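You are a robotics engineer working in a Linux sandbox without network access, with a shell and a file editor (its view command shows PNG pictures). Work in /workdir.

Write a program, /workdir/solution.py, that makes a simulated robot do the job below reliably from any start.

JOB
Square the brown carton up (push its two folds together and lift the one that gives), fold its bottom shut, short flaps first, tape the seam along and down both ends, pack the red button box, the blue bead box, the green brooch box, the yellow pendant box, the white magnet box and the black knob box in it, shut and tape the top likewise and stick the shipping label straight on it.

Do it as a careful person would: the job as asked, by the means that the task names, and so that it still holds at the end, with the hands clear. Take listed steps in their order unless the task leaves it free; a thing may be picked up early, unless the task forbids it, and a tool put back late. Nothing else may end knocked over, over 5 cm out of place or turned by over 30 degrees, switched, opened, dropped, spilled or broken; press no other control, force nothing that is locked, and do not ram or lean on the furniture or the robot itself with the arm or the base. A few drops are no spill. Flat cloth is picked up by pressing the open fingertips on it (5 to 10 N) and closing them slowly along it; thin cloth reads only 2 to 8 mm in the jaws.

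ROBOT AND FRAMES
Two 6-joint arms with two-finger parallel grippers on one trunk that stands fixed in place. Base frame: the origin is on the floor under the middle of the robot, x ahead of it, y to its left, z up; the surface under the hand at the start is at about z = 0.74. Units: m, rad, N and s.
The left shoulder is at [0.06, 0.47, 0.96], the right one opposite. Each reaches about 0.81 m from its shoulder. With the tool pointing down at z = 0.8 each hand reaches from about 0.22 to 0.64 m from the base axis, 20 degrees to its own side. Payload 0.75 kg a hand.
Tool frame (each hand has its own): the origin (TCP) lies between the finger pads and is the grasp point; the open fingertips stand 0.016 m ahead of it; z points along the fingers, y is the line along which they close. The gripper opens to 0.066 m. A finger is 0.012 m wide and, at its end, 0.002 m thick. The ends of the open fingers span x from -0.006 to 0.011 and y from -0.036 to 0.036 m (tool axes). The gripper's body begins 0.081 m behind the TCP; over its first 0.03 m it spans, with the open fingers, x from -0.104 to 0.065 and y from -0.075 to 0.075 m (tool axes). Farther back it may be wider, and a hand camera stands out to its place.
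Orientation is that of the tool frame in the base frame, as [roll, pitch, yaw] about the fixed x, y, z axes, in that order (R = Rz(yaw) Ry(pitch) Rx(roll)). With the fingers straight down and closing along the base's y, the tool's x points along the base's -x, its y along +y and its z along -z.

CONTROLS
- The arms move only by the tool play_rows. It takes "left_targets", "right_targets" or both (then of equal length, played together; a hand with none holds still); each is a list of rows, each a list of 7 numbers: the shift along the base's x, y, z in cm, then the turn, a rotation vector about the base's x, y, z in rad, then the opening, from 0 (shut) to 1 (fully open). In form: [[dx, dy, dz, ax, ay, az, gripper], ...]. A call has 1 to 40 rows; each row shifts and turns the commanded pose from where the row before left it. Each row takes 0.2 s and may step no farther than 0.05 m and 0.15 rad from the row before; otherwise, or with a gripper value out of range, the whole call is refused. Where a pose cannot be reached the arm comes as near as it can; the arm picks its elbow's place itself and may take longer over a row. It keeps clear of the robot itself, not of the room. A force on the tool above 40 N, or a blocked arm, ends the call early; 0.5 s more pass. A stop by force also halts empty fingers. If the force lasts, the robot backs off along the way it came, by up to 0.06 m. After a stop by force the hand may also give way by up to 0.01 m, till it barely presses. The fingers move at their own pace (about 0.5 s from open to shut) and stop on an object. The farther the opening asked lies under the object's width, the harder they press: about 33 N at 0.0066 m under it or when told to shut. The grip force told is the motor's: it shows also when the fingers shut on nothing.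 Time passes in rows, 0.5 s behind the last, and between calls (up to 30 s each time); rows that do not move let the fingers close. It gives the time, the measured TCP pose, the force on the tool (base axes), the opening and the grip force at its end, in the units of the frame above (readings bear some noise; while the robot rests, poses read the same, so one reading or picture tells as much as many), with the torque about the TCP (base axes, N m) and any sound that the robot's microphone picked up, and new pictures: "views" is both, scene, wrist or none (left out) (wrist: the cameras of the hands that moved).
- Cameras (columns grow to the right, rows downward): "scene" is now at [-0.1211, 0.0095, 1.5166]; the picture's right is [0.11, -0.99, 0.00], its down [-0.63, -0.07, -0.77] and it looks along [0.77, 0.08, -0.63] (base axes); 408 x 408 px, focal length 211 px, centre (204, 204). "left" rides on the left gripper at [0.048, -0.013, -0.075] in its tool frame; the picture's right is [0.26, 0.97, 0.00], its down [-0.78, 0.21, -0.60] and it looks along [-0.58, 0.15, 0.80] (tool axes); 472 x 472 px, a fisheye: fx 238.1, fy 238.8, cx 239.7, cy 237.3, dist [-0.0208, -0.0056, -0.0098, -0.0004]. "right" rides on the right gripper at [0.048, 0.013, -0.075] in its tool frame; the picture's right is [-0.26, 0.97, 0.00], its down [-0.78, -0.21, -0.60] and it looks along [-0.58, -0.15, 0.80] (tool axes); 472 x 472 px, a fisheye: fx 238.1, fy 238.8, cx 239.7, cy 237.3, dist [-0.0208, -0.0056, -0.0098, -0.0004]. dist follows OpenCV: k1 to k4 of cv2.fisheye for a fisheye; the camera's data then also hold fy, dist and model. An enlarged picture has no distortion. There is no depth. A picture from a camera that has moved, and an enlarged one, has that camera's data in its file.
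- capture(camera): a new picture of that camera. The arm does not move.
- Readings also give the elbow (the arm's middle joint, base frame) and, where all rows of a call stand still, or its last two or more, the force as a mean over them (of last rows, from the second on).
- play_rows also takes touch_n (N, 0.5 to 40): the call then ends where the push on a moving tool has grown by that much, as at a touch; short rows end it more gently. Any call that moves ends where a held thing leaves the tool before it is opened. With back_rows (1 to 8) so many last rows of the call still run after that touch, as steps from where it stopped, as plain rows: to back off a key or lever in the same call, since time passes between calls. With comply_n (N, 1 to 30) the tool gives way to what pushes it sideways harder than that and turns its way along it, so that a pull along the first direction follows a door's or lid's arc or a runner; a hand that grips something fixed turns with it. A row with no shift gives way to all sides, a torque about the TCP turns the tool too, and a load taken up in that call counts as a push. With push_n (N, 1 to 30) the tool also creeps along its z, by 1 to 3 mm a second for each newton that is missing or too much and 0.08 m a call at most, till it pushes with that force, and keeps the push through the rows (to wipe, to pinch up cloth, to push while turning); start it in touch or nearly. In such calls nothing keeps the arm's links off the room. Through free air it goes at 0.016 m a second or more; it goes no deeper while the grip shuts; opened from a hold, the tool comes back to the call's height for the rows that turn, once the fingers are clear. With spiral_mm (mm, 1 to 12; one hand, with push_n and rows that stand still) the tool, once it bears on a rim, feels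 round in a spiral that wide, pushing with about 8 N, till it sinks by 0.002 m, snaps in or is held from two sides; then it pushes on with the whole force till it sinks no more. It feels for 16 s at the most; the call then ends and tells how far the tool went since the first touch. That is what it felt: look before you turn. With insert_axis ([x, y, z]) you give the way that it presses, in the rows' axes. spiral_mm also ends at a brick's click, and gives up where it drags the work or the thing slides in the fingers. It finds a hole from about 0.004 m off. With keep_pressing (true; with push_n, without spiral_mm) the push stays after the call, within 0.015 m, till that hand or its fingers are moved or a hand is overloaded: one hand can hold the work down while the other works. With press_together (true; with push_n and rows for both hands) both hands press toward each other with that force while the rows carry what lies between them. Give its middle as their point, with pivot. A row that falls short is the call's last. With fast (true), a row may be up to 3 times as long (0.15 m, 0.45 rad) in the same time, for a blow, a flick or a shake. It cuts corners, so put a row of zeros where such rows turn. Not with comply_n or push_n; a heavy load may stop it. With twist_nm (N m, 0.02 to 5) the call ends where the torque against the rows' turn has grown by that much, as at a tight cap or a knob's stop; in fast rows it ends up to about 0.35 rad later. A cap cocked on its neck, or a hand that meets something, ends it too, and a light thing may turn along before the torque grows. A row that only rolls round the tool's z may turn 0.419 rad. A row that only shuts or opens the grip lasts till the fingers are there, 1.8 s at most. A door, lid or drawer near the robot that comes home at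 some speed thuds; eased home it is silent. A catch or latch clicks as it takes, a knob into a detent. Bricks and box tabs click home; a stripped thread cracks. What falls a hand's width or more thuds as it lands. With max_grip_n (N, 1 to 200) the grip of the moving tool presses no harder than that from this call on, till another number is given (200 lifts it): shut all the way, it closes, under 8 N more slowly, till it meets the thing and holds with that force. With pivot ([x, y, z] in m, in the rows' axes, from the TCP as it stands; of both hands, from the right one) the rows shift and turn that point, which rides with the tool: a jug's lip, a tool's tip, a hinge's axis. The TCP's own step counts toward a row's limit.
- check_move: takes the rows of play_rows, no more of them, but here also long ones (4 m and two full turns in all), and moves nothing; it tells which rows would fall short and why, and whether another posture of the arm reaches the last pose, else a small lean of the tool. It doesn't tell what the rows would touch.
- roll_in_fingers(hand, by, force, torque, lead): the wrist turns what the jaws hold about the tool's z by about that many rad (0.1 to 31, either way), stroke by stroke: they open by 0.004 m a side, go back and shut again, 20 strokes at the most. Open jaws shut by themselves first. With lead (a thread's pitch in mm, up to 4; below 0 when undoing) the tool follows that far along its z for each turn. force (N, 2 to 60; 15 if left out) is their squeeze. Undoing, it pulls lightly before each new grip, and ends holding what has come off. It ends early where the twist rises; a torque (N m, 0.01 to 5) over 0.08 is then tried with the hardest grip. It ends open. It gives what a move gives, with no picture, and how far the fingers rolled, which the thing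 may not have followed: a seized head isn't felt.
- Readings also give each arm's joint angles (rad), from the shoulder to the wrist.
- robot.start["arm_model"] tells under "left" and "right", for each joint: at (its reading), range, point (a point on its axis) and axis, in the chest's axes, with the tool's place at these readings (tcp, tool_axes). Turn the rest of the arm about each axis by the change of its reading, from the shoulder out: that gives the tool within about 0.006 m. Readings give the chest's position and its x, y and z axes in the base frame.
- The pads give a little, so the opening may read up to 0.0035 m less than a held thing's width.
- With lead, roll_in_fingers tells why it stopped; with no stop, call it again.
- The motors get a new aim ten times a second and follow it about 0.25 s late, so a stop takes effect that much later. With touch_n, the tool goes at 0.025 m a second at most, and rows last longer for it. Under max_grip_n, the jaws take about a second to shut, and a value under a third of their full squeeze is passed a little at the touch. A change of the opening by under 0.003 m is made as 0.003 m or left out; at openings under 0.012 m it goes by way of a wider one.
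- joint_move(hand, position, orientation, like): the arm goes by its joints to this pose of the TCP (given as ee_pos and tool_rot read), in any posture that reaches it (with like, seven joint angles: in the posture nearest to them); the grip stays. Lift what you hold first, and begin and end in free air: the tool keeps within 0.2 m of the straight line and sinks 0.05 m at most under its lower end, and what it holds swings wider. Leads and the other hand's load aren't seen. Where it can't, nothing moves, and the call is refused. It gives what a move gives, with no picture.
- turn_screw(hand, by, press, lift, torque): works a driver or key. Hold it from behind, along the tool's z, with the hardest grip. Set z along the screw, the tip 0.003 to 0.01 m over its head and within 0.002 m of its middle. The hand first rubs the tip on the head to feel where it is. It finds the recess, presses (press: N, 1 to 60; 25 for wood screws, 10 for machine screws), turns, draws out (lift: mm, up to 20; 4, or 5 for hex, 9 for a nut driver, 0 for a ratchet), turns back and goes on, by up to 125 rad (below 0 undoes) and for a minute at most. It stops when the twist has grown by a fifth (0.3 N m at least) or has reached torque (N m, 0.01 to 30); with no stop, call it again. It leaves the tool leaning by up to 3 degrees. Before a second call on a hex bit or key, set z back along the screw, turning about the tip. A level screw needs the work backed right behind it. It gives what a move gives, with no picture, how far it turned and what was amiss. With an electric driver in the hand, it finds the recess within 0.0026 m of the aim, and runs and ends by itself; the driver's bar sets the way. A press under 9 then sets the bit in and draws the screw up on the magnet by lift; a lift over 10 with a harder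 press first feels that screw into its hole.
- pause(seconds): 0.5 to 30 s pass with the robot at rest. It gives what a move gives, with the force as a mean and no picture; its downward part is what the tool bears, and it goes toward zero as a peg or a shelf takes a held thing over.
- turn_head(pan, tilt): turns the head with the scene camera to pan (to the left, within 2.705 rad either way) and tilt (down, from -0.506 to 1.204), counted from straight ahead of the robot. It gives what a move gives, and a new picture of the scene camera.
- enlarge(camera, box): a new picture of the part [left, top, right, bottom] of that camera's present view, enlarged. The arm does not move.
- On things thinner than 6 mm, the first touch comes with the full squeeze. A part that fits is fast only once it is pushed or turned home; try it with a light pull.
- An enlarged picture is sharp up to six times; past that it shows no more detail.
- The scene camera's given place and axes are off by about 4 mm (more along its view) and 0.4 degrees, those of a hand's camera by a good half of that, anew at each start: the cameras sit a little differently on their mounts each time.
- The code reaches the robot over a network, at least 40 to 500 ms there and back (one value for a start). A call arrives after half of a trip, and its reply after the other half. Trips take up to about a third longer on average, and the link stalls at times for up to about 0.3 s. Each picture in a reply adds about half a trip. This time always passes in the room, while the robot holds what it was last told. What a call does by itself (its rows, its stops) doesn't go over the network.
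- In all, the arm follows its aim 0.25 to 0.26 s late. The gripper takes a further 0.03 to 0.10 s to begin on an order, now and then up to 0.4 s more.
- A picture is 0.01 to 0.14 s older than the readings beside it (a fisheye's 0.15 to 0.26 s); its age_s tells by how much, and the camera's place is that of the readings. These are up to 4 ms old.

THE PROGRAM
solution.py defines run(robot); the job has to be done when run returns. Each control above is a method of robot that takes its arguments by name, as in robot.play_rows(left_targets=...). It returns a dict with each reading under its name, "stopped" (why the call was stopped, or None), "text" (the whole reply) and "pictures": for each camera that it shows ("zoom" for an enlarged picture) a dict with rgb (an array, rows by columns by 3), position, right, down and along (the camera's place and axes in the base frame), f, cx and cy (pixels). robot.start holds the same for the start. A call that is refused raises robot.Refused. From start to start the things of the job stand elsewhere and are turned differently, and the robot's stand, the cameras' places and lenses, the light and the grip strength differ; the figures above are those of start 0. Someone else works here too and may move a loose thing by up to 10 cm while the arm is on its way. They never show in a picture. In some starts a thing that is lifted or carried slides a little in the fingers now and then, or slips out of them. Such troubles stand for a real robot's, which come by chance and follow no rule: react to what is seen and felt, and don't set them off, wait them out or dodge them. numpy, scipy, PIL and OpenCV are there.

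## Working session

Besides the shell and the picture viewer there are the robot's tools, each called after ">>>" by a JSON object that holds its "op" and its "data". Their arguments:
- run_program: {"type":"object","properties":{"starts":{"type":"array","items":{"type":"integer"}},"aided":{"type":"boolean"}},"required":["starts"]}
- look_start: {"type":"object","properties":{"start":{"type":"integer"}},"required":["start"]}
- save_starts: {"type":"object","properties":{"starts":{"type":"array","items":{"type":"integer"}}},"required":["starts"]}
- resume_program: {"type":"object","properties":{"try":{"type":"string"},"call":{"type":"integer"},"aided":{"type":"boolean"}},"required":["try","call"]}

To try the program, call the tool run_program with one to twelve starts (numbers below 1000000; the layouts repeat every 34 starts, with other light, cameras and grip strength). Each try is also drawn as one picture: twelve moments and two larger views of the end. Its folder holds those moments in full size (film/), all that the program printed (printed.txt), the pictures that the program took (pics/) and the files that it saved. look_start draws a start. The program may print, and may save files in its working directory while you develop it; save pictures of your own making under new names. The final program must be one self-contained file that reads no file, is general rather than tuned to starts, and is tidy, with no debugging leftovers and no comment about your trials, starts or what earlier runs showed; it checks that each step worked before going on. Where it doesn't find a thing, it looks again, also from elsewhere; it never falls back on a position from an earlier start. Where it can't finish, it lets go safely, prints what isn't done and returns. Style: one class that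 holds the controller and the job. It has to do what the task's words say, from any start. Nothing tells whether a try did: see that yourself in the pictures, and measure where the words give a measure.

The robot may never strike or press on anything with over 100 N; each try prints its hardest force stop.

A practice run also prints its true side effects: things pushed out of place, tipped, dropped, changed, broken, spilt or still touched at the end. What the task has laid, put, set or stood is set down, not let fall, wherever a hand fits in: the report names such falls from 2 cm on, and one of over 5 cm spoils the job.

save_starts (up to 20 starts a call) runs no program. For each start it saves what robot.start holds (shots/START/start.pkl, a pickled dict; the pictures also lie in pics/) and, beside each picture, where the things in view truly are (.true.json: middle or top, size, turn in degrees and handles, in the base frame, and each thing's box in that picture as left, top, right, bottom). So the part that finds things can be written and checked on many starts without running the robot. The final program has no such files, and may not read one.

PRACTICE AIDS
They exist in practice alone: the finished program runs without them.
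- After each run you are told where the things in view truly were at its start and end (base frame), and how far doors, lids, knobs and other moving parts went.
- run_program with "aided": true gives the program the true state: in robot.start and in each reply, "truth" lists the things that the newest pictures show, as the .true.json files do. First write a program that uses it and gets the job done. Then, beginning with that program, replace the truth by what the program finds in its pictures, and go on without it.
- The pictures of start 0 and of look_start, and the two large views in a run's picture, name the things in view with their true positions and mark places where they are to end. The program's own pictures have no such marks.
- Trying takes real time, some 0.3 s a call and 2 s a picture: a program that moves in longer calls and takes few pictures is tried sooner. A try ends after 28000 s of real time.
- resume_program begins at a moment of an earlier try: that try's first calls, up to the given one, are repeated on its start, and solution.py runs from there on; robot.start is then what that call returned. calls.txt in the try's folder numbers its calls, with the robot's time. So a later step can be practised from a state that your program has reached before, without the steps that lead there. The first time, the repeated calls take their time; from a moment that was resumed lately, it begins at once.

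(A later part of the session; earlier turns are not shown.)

```bash
cd /workdir && wc -l src/*.py && cat mk.sh && ls && cat src/f_job.py
```

```text
   312 src/a_base.py
   155 src/b_calib.py
   287 src/c_vision.py
   255 src/d_ctl.py
   131 src/e_look.py
   833 src/f_job.py
     4 src/z_tail.py
  1977 total
#!/bin/bash
# ./mk.sh "LAST=3; RESUME='066_start4'; FIRST=2"   -> dev build ; ./mk.sh final -> real program
cd /workdir
if [ "$1" = final ]; then cat src/*.py > solution.py; else cat src/*.py dev/wrap.py > solution.py; echo "$1" >> solution.py; shift; for f in "$@"; do cat $f >> solution.py; done; fi
python3 -m py_compile solution.py
__pycache__
dev
lv.sh
mk.sh
pics
runs
shots
solution.py
src
start0
stats0.py
v.png
    # ------------------------------------------------------------ squaring the carton up

    def slide_flat(self, goal):
        """Drag the flat carton under the fingertips till it lies square to the robot at a goal."""
        def fingers(t, height):
            phi = self.carton.phi + t * (90 - self.carton.phi)
            middle = self.carton.centre + t * (goal - self.carton.centre) + (TABLE + height) * UP
            return [tip_corner(middle + 0.105 * s * level_axes(phi)[0], aim(phi + 90 + 90 * s, 15)) for s in (1, -1)]

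        top = WIDTH * sin(self.carton.theta)
        self.approach_carton(lambda: fingers(0, top + 0.075))
        self.arrive(*fingers(0, top + 0.035))
        self.push_both([fingers(t, 0.007) for t in np.linspace(0, 1.08, 5)], step=0.008)
        self.move(*fingers(1, top + 0.075))
        self.find_carton(centre=goal, phi=90, slack=0.04, theta_slack=30 * (top > 0.025))

    def on_folds(self, theta, squeeze, start, goal, lift=0.0, slid=0.0):
        """Waypoints that hold the two folds with the carton opened to an angle.

        The left hand stands on the table till the carton rocks on its lower edge, which keeps
        the push level; from then on the carton slides from a start to a goal."""
        t = np.clip((theta - 68) / 50, slid, 1)
        phi = start.phi + t * (90 - start.phi)
        u = level_axes(phi)[0]
        edge = ((1 - t) * (start.centre + WIDTH / 2 * cos(start.theta) * u) + t * goal - LENGTH / 2 * u
                + (TABLE + CARD + lift) * UP)
        rock = max(0, theta - 60) / 2
        left = edge + LENGTH * (cos(rock) * u + sin(rock) * UP) - 0.002 * UP
        right = edge + WIDTH * (sin(theta - rock) * UP - cos(theta - rock) * u)
        inward, left_share = unit(right - left), min(squeeze / 2, 0.008 + rock / 5000)
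        return (tip_corner(left + left_share * inward, aim(phi + 180, min(45, 15 + 1.5 * rock))),
                tip_corner(right - (squeeze - left_share) * inward, aim(phi, 15 + min(theta, 90) / 3)))

    def crack_open(self, goal, aim_off):
        """Push the folds together and lift the right one; if the carton gives, open it all the way."""
        def fingers(squeeze, lift=0.0):
            left, right = self.on_folds(self.carton.theta, squeeze, self.carton, goal, lift)
            return (left[0] + 0.004 * (squeeze < 0) * UP, *left[1:]), (right[0] + aim_off * UP, *right[1:])

        self.approach_carton(lambda: fingers(-0.024, 0.07))
        start = self.carton
        self.arrive(*fingers(-0.024, 0.016))
        for squeeze in (-0.021, -0.014, -0.008, -0.003):
            self.move(*fingers(squeeze), step=0.006, touching=(LEFT,))
        with suppress(RuntimeError):
            self.push(*fingers(0.014), step=0.004)
            self.push_both([self.on_folds(start.theta + more, squeeze, start, goal)
                            for more, squeeze in ((8, 0.026), (18, 0.03), (28, 0.026))], step=0.008)
        left, right = (position + axes @ vec(-0.006, 0, 0.016) for position, axes in map(self.pose, SIDE))
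        theta = np.degrees(np.arcsin(np.clip((right[2] - TABLE - CARD) / WIDTH, 0, 1)))
        centre = left - (LENGTH + WIDTH * cos(theta)) / 2 * level_axes(start.phi)[0]
        self.find_carton(centre=centre * vec(1, 1, 0), theta=theta, theta_slack=90)
        if self.carton.theta > start.theta + 18:
            self.overbend(start, goal)
        else:
            self.move_both([self.on_folds(theta, -0.03, start, goal, lift) for lift in (0.005, 0.07)], step=0.012)

    def overbend(self, start, goal):
        """Bend the creases well past square, so that the carton springs back to just short of square."""
        self.push_both([self.on_folds(theta, 0.022, start, goal) for theta in np.linspace(self.carton.theta + 10, 133, 10)])
        self.reading = self.robot.pause(seconds=6)
        self.push_both([self.on_folds(theta, 0.012, start, goal, slid=1) for theta in (120, 105, 90)])
        self.move_both([self.on_folds(90, squeeze, start, goal, lift, 1) for squeeze, lift in ((-0.08, 0.015), (-0.1, 0.08))])
        self.carton = changed(self.carton, centre=goal, phi=90, theta=80)

    def plan_spots(self):
        """Choose where to work between the two boards; returns a place for the flat carton, short of the tape roll."""
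        left = min(box.centre[1] for box in self.boxes) - 0.055
        right = (self.gun.centre + rot_z(self.gun.phi) @ vec(-0.075, 0.067, 0))[1]
        self.spot = vec(np.clip(self.gun.centre[0] - 0.1, 0.385, 0.4), np.clip(-0.005, right + 0.133, left - 0.143), 0)
        self.packing_spot = vec(0.365, min(0.05, left - 0.125), 0)
        return vec(max(0.345, self.gun.centre[0] - 0.085), (left + right) / 2, 0)

    def square_up(self):
        flat_place = self.plan_spots()
        goal = vec(0.455, np.clip(0.02, flat_place[1] - 0.04, flat_place[1] + 0.02), 0)
        aims, slides = [0.0, 0.0015, -0.0015, 0.003, -0.003] * 2, 0
        for _ in range(14):
            start = self.carton
            if start.theta > 62:
                return
            astray = max(norm((start.centre - flat_place) * (0.6, 1, 0)) / 0.009, abs(start.phi - 90) / 4)
            if start.theta < 30 and astray > (1 if start.theta < 10 else 3) + slides // 2:
                self.slide_flat(flat_place)
                slides += 1
            elif aims:
                self.crack_open(goal, aims.pop(0))
                self.step_aside(LEFT, RIGHT)
                self.find_carton(slack=0.04, theta_slack=90)
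        raise RuntimeError('the carton does not open')

    def stand_up(self):
        """Stand the carton bottom up by its upper flap, which the right hand keeps hold of."""
        def flap_grip(back=0.0, lift=0.0):
            centre, axes, _ = carton_blocks(self.carton)[4 + FAR_FLAP]
            tool = rot_z(self.carton.phi - 90) @ rot_y(-90) @ aim(90, 30)
            return centre + axes @ vec(-0.04, 0.008, 0) - back * tool[:, 2] + lift * UP, tool, 0.6

        if self.carton.stance != LYING:
            return
        self.square_up()
        self.approach_carton(lambda: (None, flap_grip(0.07, 0.03)))
        self.arrive(right=flap_grip(0.055))
        self.arrive(right=flap_grip())
        self.pinch_card(RIGHT)
        carton, (grip, tool, _) = self.carton, flap_grip()
        lever = grip - carton.centre - (TABLE + CARD + WIDTH / 2 * sin(carton.theta)) * UP

        def raised(t, lift):
            swing = rot_y(90 * t) @ rot_z(t * (90 - carton.phi))
            height = TABLE + WIDTH / 2 * cos(90 * t) + (FLAP + HEIGHT / 2) * sin(90 * t) + lift
            return carton.centre + t * (self.spot - carton.centre) + height * UP + swing @ lever, swing @ tool, 0

        self.carton = changed(carton, stance=INVERTED, centre=self.spot, phi=90)
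        self.move(right=[raised(t, 0.025 * min(1, 3 * t)) for t in np.arange(1, 7) / 6], step=0.015)
        self.push(right=raised(1, 0.002), step=0.008)
        # A new grip lets the carton settle, in case it has slid in the fingers.
        self.grip(RIGHT, 0.3)
        self.pinch_card(RIGHT)
        self.push(right=(self.pose(RIGHT)[0] - 0.002 * UP, None, None))
        self.find_carton(slack=0.03, theta_slack=12)

    # ------------------------------------------------------------ shutting an end

    def holds_card(self, hand):
        return 0.001 < self.width(hand) < 0.012

    def pinch_card(self, hand):
        self.grip(hand, 0)
        if not self.holds_card(hand):
            raise RuntimeError(f'the {hand} hand missed the flap')

    def on_flap(self, flap, angle, radius, off, aside=0.0):
        """The point at a radius from a flap's hinge and `off` its outer face, were it folded in by an angle."""
        u, v = level_axes(self.carton.phi)
        out, along = ((-v, u), (u, v), (v, u), (-u, v))[flap]
        hinge = (self.carton.centre + ((LENGTH if flap % 2 else WIDTH) - CARD) / 2 * out
                 + (RIM[self.carton.stance] - flap % 2 * CARD) * UP)
        return (hinge + aside * along + radius * (cos(angle) * UP - sin(angle) * out)
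                + (CARD + off) * (cos(angle) * out + sin(angle) * UP))

    def crease_left_flap(self):
        """With the far flap held, bend the left flap far in; that also pushes the carton square.

        The push is high up and close to the held wall, so that the flap gives before the walls do."""
        v = level_axes(self.carton.phi)[1]
        skew = max(0, WIDTH * cos(self.carton.theta))
        far_wall = carton_blocks(self.carton)[FAR_FLAP][0] * vec(1, 1, 0)
        self.carton = changed(self.carton, centre=far_wall - (WIDTH + CARD) / 2 * v, theta=90)
        aside = (self.pose(RIGHT)[0] - self.carton.centre) @ v - np.clip(0.005 + 0.7 * skew, 0.016, 0.04)

        def fingers(angle, radius, off=0.0):
            return tip(self.on_flap(LEFT_FLAP, angle, radius, off, aside), aim(self.carton.phi + 205, 45), 0)

        self.travel(left=fingers(0, 0.12, 0.04))
        self.arrive(left=fingers(0, 0.062, 0.03))
        self.push(left=[fingers(angle, np.interp(angle, (65, 108), (0.062, 0.044))) for angle in range(0, 109, 12)],
                  step=0.008, hold=5)
        self.move(left=[fingers(angle, 0.045, 0.01) for angle in (75, 45)] + [fingers(10, 0.12, 0.03)])
        self.find_carton(flaps=[self.carton.flaps[NEAR_FLAP], 55, self.carton.flaps[FAR_FLAP], 0], theta_slack=10, flap_slack=25)
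        if self.carton.flaps[LEFT_FLAP] < 47:
            raise RuntimeError('the left flap does not fold')

    def short_flaps_held(self):
        """Judged by three angles together, as the far flap then points at the camera and shades the others."""
        return sum(self.carton.flaps[flap] for flap in (LEFT_FLAP, FAR_FLAP, RIGHT_FLAP)) > 170

    def fold_flaps(self):
        """With the far flap held, fold the short flaps down and lay the far flap over them.

        The left hand grips the near flap so deep that its inner finger holds the left flap down,
        and leans it over both short flaps while the right hand goes from the right to the far flap.
        The right hand then holds the carton down, as it may cling to the left hand's finger."""
        if self.short_flaps_held():
            return
        if not self.holds_card(RIGHT):
            self.straighten_flaps()
        self.crease_left_flap()
        phi, rest = self.carton.phi, min(0, self.carton.flaps[NEAR_FLAP])
        u, v = level_axes(phi)
        hinge = self.on_flap(NEAR_FLAP, 0, 0, -CARD)
        grip, tool, _ = tip(hinge + 0.066 * u + 0.002 * (UP - v), aim(phi + 180, 45), 0)
        edge = grip + FLAP * (cos(rest) * UP + sin(rest) * v)
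        self.arrive(left=(edge + 0.035 * UP + 0.03 * u, tool, 0.6))
        self.push(left=[(edge - 0.018 * UP + 0.02 * u, None, 0.6), (grip + 0.05 * UP + 0.015 * u, None, 0.5)])
        if self.short_by(LEFT) > 0.012:
            raise RuntimeError('the left hand does not get over the near flap')
        self.push(left=[(grip + 0.025 * UP, None, 0.45), (grip, None, 0.45)])
        self.pinch_card(LEFT)
        self.withdraw(RIGHT, 0.6)

        def near(angle):
            swing = turned(np.radians(angle) * u)
            return hinge + swing @ (grip - hinge), swing @ tool, 0

        def right(angle, radius, off=0.0, aside=-0.025):
            return tip(self.on_flap(RIGHT_FLAP, angle, radius, off + 0.003, aside), aim(phi, 45), 0.4)

        def far(angle, radius, off=0.0):
            flare = FLAP * sin(max(0, -angle))
            return tip(self.on_flap(FAR_FLAP, max(0, angle), radius, off + flare + 0.004, -0.048), aim(phi, 45), 0)

        self.travel(right=right(0, 0.12, 0.04))
        self.arrive(right=right(0, 0.055, 0.025))
        self.push(right=[right(angle, 0.055 - min(angle, 75) / 4400) for angle in range(0, 106, 15)]
                  + [right(105, 0.038, 0, 0.015)])
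        self.push(left=[near(angle) for angle in (10, 20, 30, 40, 50)])
        self.move(right=[right(60, 0.05, 0.02, 0.015), right(20, 0.09, 0.04, 0.015)], step=0.015)
        behind = far(rest, 0.055, 0.022)
        self.arrive(right=[(behind[0] + lift * UP - back * u, *behind[1:])
                           for lift, back in ((0.065, 0.09), (0.045, 0.03), (0, 0))])
        self.push(right=[far(angle, 0.055 - max(angle, 0) / 9000) for angle in np.linspace(rest, 100, 10)])
        self.push(left=[near(angle) for angle in (40, 30, 20)])
        self.grip(LEFT, 0.4)
        self.move(left=(near(20)[0] + turned(np.radians(20) * u) @ (0.1 * UP + 0.04 * u), None, None))
        self.move(right=[far(angle, 0.05, 0.005) for angle in (75, 45, 25)] + [far(15, 0.1, 0.03)])
        self.carton = changed(self.carton, flaps=[20, 85, 47, 85])
        self.step_aside(LEFT, RIGHT)
        self.find_carton(flap_slack=30)
        if not self.short_flaps_held():
            raise RuntimeError('the far flap does not stay over the short flaps')

    def carton_at(self, spot, phi, leeway):
        return norm(self.carton.centre - spot) < 0.015 * leeway and abs(self.carton.phi - phi) < 5 * leeway

    def shift_carton(self, spot, phi, leeway=1):
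        """Slide the standing carton to a spot and turn it, as far at a time as the hands reach.

        They hold two opposite corners, or the short flaps while the long ones are spread over those."""
        def fingers(t, off, lift=0.0):
            heading = self.carton.phi + t * (phi - self.carton.phi)
            u, v = level_axes(heading)
            middle = self.carton.centre + t * (spot - self.carton.centre) + (RIM[self.carton.stance] - 0.032 + lift) * UP
            if spread:
                return [(middle + s * LENGTH / 2 * u - 0.02 * v + (0.08 + lift) * UP,
                         aim(heading - 90, 20 + 80 * stretch), 0.7 * (off > 0)) for s in (1, -1)]
            corner = (LENGTH / 2 + lift) * u + WIDTH / 2 * diagonal * v + (off - 0.033) * unit(u + diagonal * v)
            return [tip(middle + s * corner,
                        turned(stretch * vec(-s, -1, 0)) @ aim(heading + 90 + 90 * s - 45 * diagonal, 25), 1)
                    for s in (1, -1)]

        def within_reach(t):
            return all(self.ease_at(hand, *place[:2]) > least
                       for off, lift, least in ((0, 0, 0.2), (0.035, 0, 0), (0.04, 0.04, 0.2))
                       for hand, place in zip(SIDE, fingers(t, off, lift)))

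        spread = min(self.carton.flaps) < -22 and max(self.carton.flaps) < 15
        for _ in range(5):
            if self.carton_at(spot, phi, leeway):
< truncated lines 277-563 >
...ap, -angle, radius, -2 * CARD - off), aim(self.carton.phi + heading, 30), 0)
                    for flap, heading in ((FAR_FLAP, 180), (NEAR_FLAP, 0))]

        self.shift_carton(self.packing_spot, 90)
        self.approach_carton(lambda: fingers(0, 0.12, 0.018))
        self.arrive(*fingers(0, 0.055, 0.018))
        self.push_both([fingers(angle, 0.055 - angle / 9000) for angle in np.linspace(0, 85, 7)])
        self.move_both([fingers(60, 0.05), fingers(34, 0.05, 0.005), fingers(20, 0.05, 0.02), fingers(0, 0.12, 0.018)])
        self.carton = changed(self.carton, flaps=[-33, 0, -33, 0])
        self.step_aside(LEFT, RIGHT)
        self.find_carton(flap_slack=35)
        if max(self.carton.flaps[NEAR_FLAP], self.carton.flaps[FAR_FLAP]) > -20:
            raise RuntimeError('the long flaps do not stay spread')

    def way_to_box(self, box, heading):
        """Waypoints down to a grip on a box that leans as near a heading as there is room for, or None."""
        headings = sorted((abs(wrap(heading_of(side) - heading - 90)) + 200 * abs(side[2]), heading_of(side) - 90)
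                          for side in (*axes_of(box).T, *-axes_of(box).T) if abs(side[2]) < 0.6)
        obstacles, best, best_fitness = self.obstacles(but=box), None, 0
        for slant, (lean, aside), (_, toward) in product(
                (0, 0.5, 1), ((20, 0), (5, 0), (40, 0), (20, 20), (20, -20)), headings):
            tool = aim(toward, lean) @ rot_x(aside)
            out = unit((1 - slant) * UP - slant * tool[:, 2])
            way = [(box.centre + 0.011 * UP + distance * out, tool, 1) for distance in (0.12, 0.07, 0.035, 0.015, 0)]
            fitness = min(self.fitness(LEFT, waypoint, obstacles) for waypoint in way)
            if fitness > 0.7:
                return way
            if fitness > best_fitness:
                best, best_fitness = way, fitness
        return best

    def pick_box(self, box, heading):
        def way():
            if not (waypoints := self.way_to_box(box, heading)):
                raise RuntimeError(f'the hand cannot get at the {box.name}')
            return waypoints

        box.lost_at = box.centre
        self.approach(box, LEFT, lambda: way()[1])
        high, _, near, _, grip = way()
        self.arrive(left=near)
        self.move(left=grip, step=0.006)
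        self.grip(LEFT, 0, force=15)
        self.check_held(box)
        position, tool = self.pose(LEFT)
        box.lost_at, box.home = None, box.home or (position, tool)
        self.held_box, self.arms[LEFT].load = box, placed(blocks_of(box), -position @ tool, tool.T)
        self.move(left=(high[0], None, None))
        self.check_held(box)

    def check_held(self, box):
        if not 0.028 < self.width(LEFT) < 0.058:
            raise RuntimeError(f'the {box.name} is not in the hand')

    def let_go_of_box(self, opening):
        self.held_box, self.arms[LEFT].load = None, []
        self.grip(LEFT, opening)

    def put_box_back(self):
        position, tool = self.held_box.home
        self.travel(left=(position + 0.07 * UP, tool, None))
        self.push(left=(position + 0.004 * UP, None, None))
        self.held_box.lost_at = position
        self.let_go_of_box(1)
        self.move(left=(position + 0.1 * UP, None, None))

    def in_carton(self, box):
        """The box as the carton's frame has it, or None if it lies outside."""
        box = placed_thing(box, -self.carton.centre @ rot_z(self.carton.phi), -self.carton.phi)
        return box if (np.abs(box.centre[:2]) < (LENGTH / 2, WIDTH / 2)).all() else None

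    def note_packed(self, box):
        self.packed.append(self.in_carton(box))
        self.boxes = [other for other in self.boxes if other.name != box.name]

    def filling(self, slot):
        """How high a place in the carton is filled; of two places as high, the more evenly filled is less."""
        heights = [z for box in self.packed for x, y, z in skin(blocks_of(box), 0.006)
                   if max(abs(x - COLUMN * slot[0]), abs(y + ROW * slot[1])) < 0.024]
        return round((max(heights, default=TABLE) - TABLE) / 0.02), -len(heights)

    def retake_box(self, box, heading):
        """Take up a box that has slipped into the carton; if the hand cannot, the box stays there."""
        try:
            self.pick_box(box, heading)
        except RuntimeError:
            self.free_hands()
            self.find_carton()
        if not self.held_box:
            self.find_fallen(box, LEFT)
            if self.in_carton(box):
                print(f'The {box.name} slipped into the carton and lies there as it fell.')
                self.note_packed(box)

    def fetch_box(self, heading):
        """Take the first box that the hand can get at; the carton is slid aside if it leaves no room."""
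        for box in (box for box in self.boxes if box.lost_at is not None):
            self.find_fallen(box, LEFT)
            if self.in_carton(box):
                return self.retake_box(box, heading)
        self.shift_carton(self.packing_spot, 90, 2.5)
        if not any(self.way_to_box(box, heading) for box in self.boxes):
            self.shift_carton(vec(self.packing_spot[0], *self.spot[1:]), 90)
        self.pick_box(next((box for box in self.boxes if self.way_to_box(box, heading)), self.boxes[0]), heading)

    def stow_box(self, column, row):
        """Set the held box down in the carton; in the end places it leans so that the hand clears the short flap."""
        def slot(rise, high=False):
            u, v = level_axes(self.carton.phi)
            leaning = turned(np.radians((11 if high else 22) * column) * v)
            tool = aim(self.carton.phi - 180 + 90 * row, 5 if high and row < 0 else 20)
            place = (self.carton.centre + COLUMN * column * u + (ROW - 0.003 * (rise > 0)) * row * v
                     + (TABLE + 0.038 + 0.0077 * abs(column)) * UP)
            return place + rise * (UP - 0.16 * column * u), leaning @ tool, None

        self.approach_carton(lambda: (slot(0.175, high=True), None))
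        self.arrive(left=slot(0.08))
        for rise in (0.03, 0.015, 0):
            self.push(left=slot(rise))
            if self.pose(LEFT)[0][2] > slot(rise)[0][2] + 0.012:
                break
        self.check_held(self.held_box)
        floor = TABLE + 2 * CARD + self.pose(LEFT)[0][2] - slot(0)[0][2]
        self.note_packed(resting(loose(self.held_box.name, slot(0)[0], self.carton.phi), floor))
        self.let_go_of_box(0.88)
        self.move(left=[slot(0.06), slot(0.175, high=True)], step=0.02)

    def pack_box(self):
        waiting, (column, row) = len(self.boxes), min(SLOTS, key=self.filling)
        for _ in range(4):
            if len(self.boxes) < max(waiting, 1):
                return
            if not self.held_box:
                self.fetch_box(45 * row - 45)
            if self.held_box and self.carton_at(self.packing_spot, 90, 2.5):
                self.stow_box(column, row)
            elif self.held_box:
                self.put_box_back()
        raise RuntimeError('a box does not get into the carton')

    def straighten_flaps(self):
        """Bring both long flaps upright; the right hand keeps hold of the far one."""
        def fingers(spread, height, opening):
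            u, v = level_axes(self.carton.phi)
            return [(self.carton.centre + s * (0.015 + height / 2) * u + (RIM[self.carton.stance] + height) * UP
                     - s * (WIDTH / 2 - 0.052 * spread * sin(self.carton.flaps[flap])) * v,
                     aim(self.carton.phi + 90 + 90 * s, 30), opening) for s, flap in ((1, NEAR_FLAP), (-1, FAR_FLAP))]

        self.shift_carton(self.spot if self.carton.stance == INVERTED else self.packing_spot, 90, 1.7)
        self.approach_carton(lambda: fingers(1, 0.13, 0.85))
        self.arrive(*fingers(1, 0.1, 0.85))
        self.push_both([fingers(1, 0.053, 0.85), fingers(0.55, 0.051, 0.4), fingers(0, 0.05, 0)], step=0.01)
        for hand in SIDE:
            self.pinch_card(hand)
        self.grip(LEFT, 0.7)
        self.move(left=fingers(0.2, 0.13, 0.7)[0])
        self.find_carton(flaps=list(self.carton.flaps * vec(0.4, 1, 0, 1)), flap_slack=15)

    # ------------------------------------------------------------ labelling

    @staticmethod
    def at_label_corner(centre, phi, back=0.0, opening=0.0):
        tool = aim(phi + 70, 78, 90)
        return centre + rot_z(phi) @ vec(-0.052, -0.03, 0) - back * tool[:, 2], tool, opening

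    def fetch_label(self):
        """Pinch the label by a free corner and pull it off its feeder."""
        def corner(out, up, *more):
            return self.at_label_corner(self.label.centre + rot_z(self.label.phi) @ vec(-out, 0, up), self.label.phi, *more)

        self.shift_carton(vec(0.415, *self.spot[1:]), TAPING_HEADING)
        self.approach(self.label, RIGHT, lambda: corner(0, 0.01, 0.07, 0.3))
        self.arrive(right=corner(0, 0, 0.04, 0.3))
        self.arrive(right=corner(0, 0, 0, 0.3), step=0.01)
        self.grip(RIGHT, 0)
        self.move(right=[corner(0.04, 0.012), corner(0.07, 0.07)], step=0.01)
        self.move(right=corner(0.04, 0.17))
        if fit_loose(self.scene_look(self.label.centre, 0.15), self.label, 0.004):
            raise RuntimeError('the label stays on its feeder')
        self.arms[RIGHT].load = [block((-0.01, -0.001, 0), (0.01, 0.001, 0.02))]

    def lay_label(self):
        """Lay the label lengthwise on the top, far end first, and hold it down while the fingers leave it."""
        def over_carton(along, height):
            return self.at_label_corner(self.on_top(along, LABEL_ASIDE, height), self.carton.phi - 180)

        if self.arms[RIGHT].load:
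            self.approach_carton(lambda: (None, over_carton(-0.01, 0.13)))
            self.arrive(right=over_carton(-0.01, 0.07))
            self.move(right=[over_carton(-0.008, 0.04), over_carton(0, 0.008)], step=0.006)
            self.arms[RIGHT].load = []
            spot = self.on_top(-0.02, LABEL_ASIDE, 0)
            self.travel(left=self.dabbing(spot, 0.05))
            self.push(left=self.dabbing(spot, -0.008), step=0.008)
            self.withdraw(RIGHT, 0.2, 0.04)
            self.move(right=(self.arms[RIGHT].position + 0.08 * UP, None, None))
            self.move(left=self.dabbing(spot, 0.05))

    def dabbing(self, point, height):
        return tip(point + height * UP, aim(self.carton.phi + 120, 30), 0)

    def label_on_top(self):
        self.step_aside(LEFT, RIGHT)
        self.find_carton()
        expected = loose(LABEL, self.on_top(0, LABEL_ASIDE, 0), self.carton.phi)
        label = fit_loose(self.scene_look(expected.centre, 0.16), expected, 0.07)
        if not label:
            raise RuntimeError('the label is not on the carton')
        return label

    def dab_label(self):
        label = self.label_on_top()
        spots = [label.centre + rot_z(label.phi) @ vec(along, aside, 0)
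                 for along, aside in ((0.015, 0), (0.042, 0.022), (0.042, -0.022), (-0.042, -0.022), (-0.042, 0.022))]
        self.travel(left=self.dabbing(spots[0], 0.05))
        for spot in spots:
            self.push(left=[self.dabbing(spot, height) for height in (0.02, -0.008, -0.008, 0.02)], step=0.01)
        self.move(left=self.dabbing(spots[-1], 0.05))
        if abs(wrap(self.label_on_top().phi - self.carton.phi, 180)) > 8:
            raise RuntimeError('the label sits crooked')

    # ------------------------------------------------------------ the job

    def way_out(self, hand):
        """Up, unless an empty hand gets much clearer of the things by drawing back along its fingers."""
        arm, obstacles = self.arms[hand], self.obstacles()
        up, back = (sum(self.fitness(hand, (arm.position + distance * way, arm.axes, arm.opening), obstacles, 0.015)
                        for distance in (0.03, 0.06, 0.09)) for way in (UP, -arm.axes[:, 2]))
        return -arm.axes[:, 2] if back > up + 0.8 and not arm.load else UP

    def free_hands(self):
        """Lift the hands off their work; they keep what they still carry."""
        for hand, arm in self.arms.items():
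            with suppress(RuntimeError):
                self.push(**{hand: (*self.pose(hand), None)})
            if self.width(hand) < 0.015 and (self.held_box if hand == LEFT else self.held_gun):
                self.note_loss(hand)
            with suppress(RuntimeError):
                if not arm.load:
                    self.grip(hand, min(1, self.width(hand) / FULL_OPENING + 0.3))
            for shift in (0.09 * self.way_out(hand), 0.08 * arm.laden * self.inward(hand)):
                with suppress(RuntimeError):
                    self.move(**{hand: (arm.position + shift, None, None)}, step=0.015)
        for hand in SIDE:
            with suppress(RuntimeError):
                self.step_aside(hand)

    def note_loss(self, hand):
        if hand == LEFT:
            self.held_box.lost_at = self.pose(hand)[0]
            self.held_box, self.arms[hand].load = None, []
        else:
            self.gun.lost_at = self.pose(hand)[0]
            self.note_held_gun(None)

    def attempt(self, action, tries=4):
        """Do an action; after a mishap free the hands, see how the carton stands now and try again."""
        for tries_left in reversed(range(tries)):
            before = self.carton
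            try:
                return action()
            except RuntimeError:
                self.free_hands()
                if not tries_left:
                    raise
            if before:
                self.seek_carton(self.carton, before)

    def steps(self):
        """Each part of the job with its actions."""
        shutting, taping = [self.fold_flaps, self.shut_end], [self.lay_tape, self.return_gun]
        return [('find the things', [self.calibrate, self.survey]),
                ('square the carton up', [self.square_up]),
                ('fold the bottom shut', [self.stand_up, *shutting]),
                ('tape the bottom', taping),
                ('turn the carton over', [self.lay_on_side, self.set_upright, self.spread_flaps]),
                ('pack all the boxes', [self.pack_box] * len(BOXES)),
                ('fold the top shut', shutting),
                ('tape the top', taping),
                ('stick the label on', [self.fetch_label, self.lay_label, self.dab_label])]

    def put_things_back(self):
        if self.held_gun:
            self.return_gun()
        if self.held_box:
            self.put_box_back()

    def do_job(self):
        steps = self.steps()
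        try:
            while steps:
                for action in steps[0][1]:
                    self.attempt(action)
                del steps[0]
        except (RuntimeError, self.robot.Refused) as error:
            print(f'Stopped: {error}. Not done: {"; ".join(name for name, _ in steps)}.')
            with suppress(RuntimeError, self.robot.Refused):
                self.attempt(self.put_things_back)
```

```bash
cd /workdir && sed -n 225,545p src/f_job.py
```

```text
    def shift_carton(self, spot, phi, leeway=1):
        """Slide the standing carton to a spot and turn it, as far at a time as the hands reach.

        They hold two opposite corners, or the short flaps while the long ones are spread over those."""
        def fingers(t, off, lift=0.0):
            heading = self.carton.phi + t * (phi - self.carton.phi)
            u, v = level_axes(heading)
            middle = self.carton.centre + t * (spot - self.carton.centre) + (RIM[self.carton.stance] - 0.032 + lift) * UP
            if spread:
                return [(middle + s * LENGTH / 2 * u - 0.02 * v + (0.08 + lift) * UP,
                         aim(heading - 90, 20 + 80 * stretch), 0.7 * (off > 0)) for s in (1, -1)]
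            corner = (LENGTH / 2 + lift) * u + WIDTH / 2 * diagonal * v + (off - 0.033) * unit(u + diagonal * v)
            return [tip(middle + s * corner,
                        turned(stretch * vec(-s, -1, 0)) @ aim(heading + 90 + 90 * s - 45 * diagonal, 25), 1)
                    for s in (1, -1)]

        def within_reach(t):
            return all(self.ease_at(hand, *place[:2]) > least
                       for off, lift, least in ((0, 0, 0.2), (0.035, 0, 0), (0.04, 0.04, 0.2))
                       for hand, place in zip(SIDE, fingers(t, off, lift)))

        spread = min(self.carton.flaps) < -22 and max(self.carton.flaps) < 15
        for _ in range(5):
            if self.carton_at(spot, phi, leeway):
                return
            ways = []
            for stretch, diagonal in product((0, 0.25), (1, -1)):
                ways.append((list(takewhile(within_reach, np.linspace(0, 1, 9))), stretch, diagonal))
            way, stretch, diagonal = max(ways, key=lambda entry: len(entry[0]))
            if len(way) < 2:
                break
            self.approach_carton(lambda: fingers(0, 0.04, 0.04))
            self.arrive(*fingers(0, 0.03))
            self.push_both([fingers(t, -0.004) for t in 3 * spread * [0] + way])
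            self.move_both([fingers(way[-1], 0.035), fingers(way[-1], 0.04, 0.04)])
            self.carton = changed(self.carton, centre=self.carton.centre + way[-1] * (spot - self.carton.centre),
                                  phi=self.carton.phi + way[-1] * (phi - self.carton.phi))
            self.step_aside(LEFT, RIGHT)
            self.find_carton()
        raise RuntimeError('the carton does not go to its place')

    def shut_end(self):
        """Turn the carton for taping and crease both long flaps down together."""
        def fingers(angle, radius, off=0.0):
            phi = self.carton.phi
            return (tip(self.on_flap(FAR_FLAP, angle, radius, off, 0.005), aim(phi + 135, 47), 0),
                    tip(self.on_flap(NEAR_FLAP, angle, radius, off, -0.005), aim(phi - 55, 45), 0))

        self.shift_carton(self.spot, TAPING_HEADING)
        self.approach_carton(lambda: fingers(10, 0.11, 0.04))
        self.arrive(*fingers(10, 0.055, 0.02))
        self.push_both([fingers(angle, 0.055 - angle / 6400) for angle in range(15, 91, 15)]
                       + [fingers(90, 0.041, -0.008)], hold=10)
        self.move_both([fingers(75, 0.045), fingers(55, 0.05), fingers(35, 0.06, 0.02), fingers(20, 0.09, 0.05)],
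                       step=0.015)
        self.carton = changed(self.carton, flaps=[47, 87, 47, 87])
        self.step_aside(LEFT, RIGHT)
        self.find_carton(flap_slack=35)
        if min(self.carton.flaps[NEAR_FLAP], self.carton.flaps[FAR_FLAP]) < 36:
            raise RuntimeError('the long flaps do not fold')

    # ------------------------------------------------------------ taping

    def holding_gun(self, origin, axes):
        """Waypoint that puts the held gun at a place."""
        tool = axes @ self.held_gun.axes.T
        return origin - tool @ self.held_gun.origin, tool, 0

    def fetch_gun(self):
        def handle(back):
            grip = self.gun.centre + axes_of(self.gun) @ GUN_GRIP
            tool = max((axes_of(self.gun) @ aim(0, lean, 180) for lean in (GUN_LEAN[self.carton.stance], 20)),
                       key=lambda axes: min(0.4, self.ease_at(RIGHT, grip, axes)))
            return grip - back * tool[:, 2], tool, 0.7

        if self.held_gun:
            self.return_gun()
        if self.gun_home:
            self.recover_gun()
        self.shift_carton(self.spot, TAPING_HEADING, 1.5)
        self.approach(self.gun, RIGHT, lambda: handle(0.07))
        self.grip_gun(*handle(0))
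        self.gun_home = self.gun_home or changed(self.gun)
        self.travel(right=[(handle(0)[0] + 0.09 * UP, handle(0)[1], 0), *self.gun_swing()])

    def grip_gun(self, position, tool, opening):
        self.arrive(right=(position - 0.05 * tool[:, 2], tool, opening))
        self.arrive(right=(position, tool, opening), step=0.012)
        self.grip(RIGHT, 0)
        if not 0.018 < self.width(RIGHT) < 0.034:
            raise RuntimeError('the hand missed the handle of the tape gun')
        position, tool = self.pose(RIGHT)
        self.note_held_gun(SimpleNamespace(origin=(self.gun.centre - position) @ tool, axes=tool.T @ axes_of(self.gun)))

    def plan_regrip(self):
        """A grip on the fallen gun's handle, and the same with the gun on its board and as near the right way as can be."""
        def waypoint(gun, grip):
            return gun.centre + axes_of(gun) @ vec(-0.06, GUN_GRIP[1], 0), axes_of(gun) @ grip, 0.8

        def fits(gun, grip):
            return self.fitness(RIGHT, waypoint(gun, grip), obstacles + blocks_of(gun)[1:]) > 0.5

        obstacles, home = self.obstacles(but=self.gun), self.gun_home
        grips = [rot_x(side) @ aim(0, lean, flip)
                 for lean, side, flip in product((35, 15, 55, -5, -25), range(0, 360, 90), (180, 0))]
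        grips = [grip for grip in grips if fits(self.gun, grip)]
        for roll, turn in product((0, 35, -35, 105, -105, 180), (0, 30, -30, 60, -60, 150, -150, 180)):
            goal = resting(changed(home, centre=home.centre + vec(-0.025, 0.01, 0), phi=home.phi + turn, rest=rot_x(roll)), BOARD)
            if clearance(skin(blocks_of(goal)), obstacles) > 0.01:
                for grip in (grip for grip in grips if fits(goal, grip)):
                    return waypoint(self.gun, grip), waypoint(goal, grip), goal
        return None

    def recover_gun(self):
        """Bring the fallen gun back to its board and roll it right side up there, a part of the way with each grip.

        Its nose sags in such a grip, so it is lifted high and laid down nose first."""
        for _ in range(6):
            if self.gun.lost_at is not None:
                self.find_fallen(self.gun, RIGHT)
            if (norm(self.gun.centre - self.gun_home.centre) < 0.07
                    and norm(turn_of(axes_of(self.gun) @ axes_of(self.gun_home).T)) < 0.6):
                return
            if not self.plan_regrip():
                self.shift_carton(self.packing_spot, 90)
            if not (plan := self.plan_regrip()):
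                break
            (start, tool, opening), (end, end_tool, _), goal = plan
            self.travel(right=(start - 0.07 * tool[:, 2], tool, opening))
            self.gun.lost_at = self.gun.centre
            self.grip_gun(start, tool, opening)
            self.move(right=(start + 0.17 * UP + 0.04 * self.inward(RIGHT), None, None))
            self.travel(right=(end + 0.17 * UP + 0.06 * axes_of(goal)[:, 0], end_tool, 0))
            self.push(right=[(end + lift * UP, None, None) for lift in (0.06, 0.004)])
            self.gun = changed(goal, lost_at=goal.centre)
            self.note_held_gun(None)
            self.withdraw(RIGHT, 1, 0.1)
            self.move(right=(self.arms[RIGHT].position + 0.08 * UP, None, None))
        raise RuntimeError('the tape gun has slipped out and cannot be taken up again')

    def settle_gun(self):
        """If the gun has sagged in the fingers, push it back with the left hand while it hangs nose down."""
        wanted = GUN_LEAN[self.carton.stance]
        grip = vec(0.4, -0.03, 1.19)

        def finger(off):
            return tip(grip + rot_z(55) @ vec(0.02 + off, -0.024, -0.108), aim(-100, 60), 0)

        for further in (0.0, 0.006, 0.012, None):
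            self.find_held_gun()
            if np.degrees(np.arcsin(self.held_gun.axes[2, 0])) < wanted + 6:
                return
            if further is not None:
                self.travel(right=(grip, aim(55, 90 - wanted), 0))
                self.travel(left=finger(0.08))
                self.push(left=finger(-further), step=0.008, hold=1)
                self.move(left=finger(0.08))
                self.travel(right=self.gun_swing()[1])
        raise RuntimeError('the tape gun sits askew in the hand')

    def gun_swing(self):
        """Waypoints on which the gun turns between lying level and hanging nose down."""
        y = min(self.gun_home.centre[1], self.spot[1] - 0.25)
        return (vec(0.46, y, 1.0), aim(45, 45, -80), 0), (vec(0.48, y + 0.05, 1.12), aim(55, 65), 0)

    def note_held_gun(self, held):
        arm, self.held_gun = self.arms[RIGHT], held
        arm.laden, arm.load = bool(held), gun_blocks(held.origin, held.axes) if held else []

    def return_gun(self):
        def home(lift):
            return self.holding_gun(self.gun_home.centre + lift * UP, axes_of(self.gun_home) @ rot_y(-3))

        self.travel(right=[*self.gun_swing()[::-1], home(0.09), home(0.02)])
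        self.push(right=home(0.002))
        self.gun, self.gun_home = self.gun_home, None
        self.note_held_gun(None)
        self.withdraw(RIGHT, 0.7, 0.1)

    def roller_at(self, along, height, tilt, aside=0.0, twist=0.0):
        """Waypoint that puts the gun's roller over the seam, with the nose down and tilted back.

        A twist tilts the hand farther than the gun, which presses the roller on."""
        u, v = level_axes(self.carton.phi)
        nose = -cos(tilt) * UP - sin(tilt) * u
        axes = np.c_[nose, np.cross(-v, nose), -v]
        position, tool, _ = self.holding_gun(self.on_top(along, aside, height) - axes @ GUN_ROLLER, axes)
        return position, turned(-np.radians(twist) * v) @ tool, 0

    def roll(self, *places):
        self.push(right=[self.roller_at(*place) for place in places], step=0.006, turn=0.06)

    def press_on_wall(self, along, height, tilt, twist, give):
        """Twist the roller onto an end wall till the arm gives by so much; returns the twist that this takes."""
        arm, roller = self.arms[RIGHT], self.held_gun.origin + self.held_gun.axes @ GUN_ROLLER
        for _ in range(3):
            self.roll((along, height, tilt, 0, twist))
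            position, tool = self.pose(RIGHT)
            lack = give - abs((arm.position - position + (arm.axes - tool) @ roller) @ level_axes(self.carton.phi)[0])
            if lack < 0.001:
                break
            twist += np.sign(along) * min(4, 700 * lack)
        return twist

    def on_top(self, along, aside, height):
        u, v = level_axes(self.carton.phi)
        return self.carton.centre + along * u + aside * v + (RIM[self.carton.stance] + 0.003 + height) * UP

    def hold_top(self, along, aside, heading, lean, opening=1):
        tool = aim(self.carton.phi + heading, lean)
        self.travel(left=tip(self.on_top(along, aside, 0.08), tool, opening))
        self.arrive(left=tip(self.on_top(along, aside, 0.06), tool, opening))
        self.push(left=tip(self.on_top(along, aside, -0.011), tool, opening), step=0.008)

    def let_go_of_top(self):
        self.move(left=[(self.arms[LEFT].position + 0.05 * UP, None, None),
                        tip(self.on_top(0.02, 0.15, 0.09), aim(self.carton.phi + 120, 35), 1)])

    def lay_tape(self):
        """Roll one strip up the far end, along the seam and down the near end, and tear it off.

        The left hand holds the carton down, always out of the gun's way. Tape is heard to rip
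        off the roll as it is laid, and to snap where it is cut."""
        self.fetch_gun()
        self.settle_gun()
        self.approach_carton(lambda: (None, self.roller_at(-0.15, 0.03, -8, -0.07)))
        if not self.carton_at(self.spot, TAPING_HEADING, 2):
            raise RuntimeError('the carton has left its place')
        self.find_held_gun()
        self.hold_top(0.07, 0, 180, 30)
        self.carton = changed(self.carton, flaps=[90] * 4)
        self.move(right=[self.roller_at(-0.135, -0.02, -8, -0.01), self.roller_at(-0.135, -0.06, -8)], step=0.015)
        self.move(right=self.roller_at(-0.127, -0.049, -8), step=0.004)
        self.heard = ''
        twist = self.press_on_wall(-0.088, -0.045, -8, 0, 0.024)
        self.roll((-0.088, -0.032, -8, 0, twist))
        started, self.heard = 'rip' in self.heard, ''
        self.roll((-0.088, -0.004, -8, 0, twist), (-0.09, 0.022, -8))
        self.move(right=self.roller_at(-0.097, 0.018, -8))
        snug = self.width(RIGHT)
        self.roll((-0.097, -0.018, -10, -0.005), (-0.01, -0.018, -12, -0.005))
        # Pressed down, the gun twists and prises the jaws apart, and its roller runs ahead by as much.
        end = 0.093 - 9 * np.clip(self.width(RIGHT) - snug, 0, 0.003)
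        self.let_go_of_top()
        self.hold_top(-0.055, 0.057, 102, 47, 0)
        self.roll((0.05, -0.018, -12, -0.005), (end, -0.018, -5, -0.005))
        self.move(right=[self.roller_at(end, 0.018, -5)] + [self.roller_at(0.105, 0.018, t) for t in (15, 35, 59)])
        self.let_go_of_top()
        with suppress(RuntimeError):
            self.find_held_gun()
        self.find_carton()
        self.hold_top(-0.03, 0.01, 120, 35)
        self.arrive(right=[self.roller_at(0.128, 0.015, 59), self.roller_at(0.128, -0.024, 59)], step=0.008)
        twist = self.press_on_wall(0.109, -0.032, 57, 10, 0.016)
        self.roll((0.109, -0.04, 57, 0, twist))
        whole = 'snap' not in self.heard
        self.roll((0.109, -0.056, 57, 0, twist))
        self.move(right=[self.roller_at(*place) for place in (
            (0.116, -0.054, 57), (0.133, -0.048, 56, -0.03), (0.145, -0.035, 52, -0.09), (0.135, 0.04, 30, -0.13),
            (0.05, 0.1, 0, -0.15))], step=0.015)
        self.let_go_of_top()
        self.travel(right=self.gun_swing()[1])
        self.find_carton()
        if not (started and whole and self.tape_is_on()):
            raise RuntimeError('the tape does not cover the seam and both ends')

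    # ------------------------------------------------------------ turning the carton over

    def roll_over(self, spot, depth, height, overhang, hold_at, **outcome):
        """Lift the carton by its end walls and tip it a quarter turn toward the robot, onto a spot.

        Depth and height include the open flaps, which put its middle `overhang` behind that of the walls.
        The hands turn only till the carton tips on by itself."""
        def fingers(angle, off, lift=0.0):
            t = min(1, angle / 70)
            facing = rot_z((self.carton.phi - 90) * (1 - t))
            start = self.carton.centre + overhang * level_axes(self.carton.phi)[1]
            behind = t * (depth * cos(max(angle, 70)) + height * (1 - sin(max(angle, 70)))) / 2
            middle = (start + t * (spot - start)
                      + vec(behind, 0, TABLE + (depth * sin(angle) + height * cos(angle)) / 2 + lift))
            return [tip(middle + facing @ rot_y(-angle) @ vec(hold_at[0], s * (0.11 + off), hold_at[1]),
                        facing @ rot_y(45 - min(angle, 55)) @ aim(-90 * s, 35, -90 * s), 0) for s in (1, -1)]

        self.approach_carton(lambda: fingers(0, 0.05, 0.04))
        self.arrive(*fingers(0, 0.02))
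        self.push(*fingers(0, -0.008), step=0.008, hold=1)
        try:
            self.push_both([fingers(angle, -0.008, 0.015) for angle in (0, 15, 30, 45, 60)])
            self.push_both([fingers(70, -0.008, 0.003), fingers(80, -0.008), fingers(90, -0.008, -0.003)], step=0.008)
            self.move_both([fingers(90, 0.025), fingers(90, 0.06, 0.06)])
        finally:
            self.carton = changed(self.carton, phi=90, **outcome)
        self.find_carton(slack=0.04)

    def lay_on_side(self):
        if self.carton.stance == INVERTED:
            self.shift_carton(self.spot, 90)
            self.roll_over(self.spot, WIDTH, HEIGHT + FLAP + CARD, 0, (0.03, 0.026),
                           stance=LYING, centre=self.spot - vec(FLAP / 2, 0, 0))

    def set_upright(self):
        if self.carton.stance == LYING:
            self.roll_over(self.packing_spot, HEIGHT + FLAP + CARD, WIDTH, FLAP / 2, (-0.004, 0.045),
                           stance=UPRIGHT, centre=self.packing_spot, flaps=[0] * 4)

    # ------------------------------------------------------------ packing

    def spread_flaps(self):
        """Bend the long flaps outward to make room for the hand."""
        def fingers(angle, radius, off=0.0):
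            return [tip(self.on_flap(flap, -angle, radius, -2 * CARD - off), aim(self.carton.phi + heading, 30), 0)
                    for flap, heading in ((FAR_FLAP, 180), (NEAR_FLAP, 0))]

        self.shift_carton(self.packing_spot, 90)
        self.approach_carton(lambda: fingers(0, 0.12, 0.018))
        self.arrive(*fingers(0, 0.055, 0.018))
        self.push_both([fingers(angle, 0.055 - angle / 9000) for angle in np.linspace(0, 85, 7)])
        self.move_both([fingers(60, 0.05), fingers(34, 0.05, 0.005), fingers(20, 0.05, 0.02), fingers(0, 0.12, 0.018)])
        self.carton = changed(self.carton, flaps=[-33, 0, -33, 0])
        self.step_aside(LEFT, RIGHT)
```

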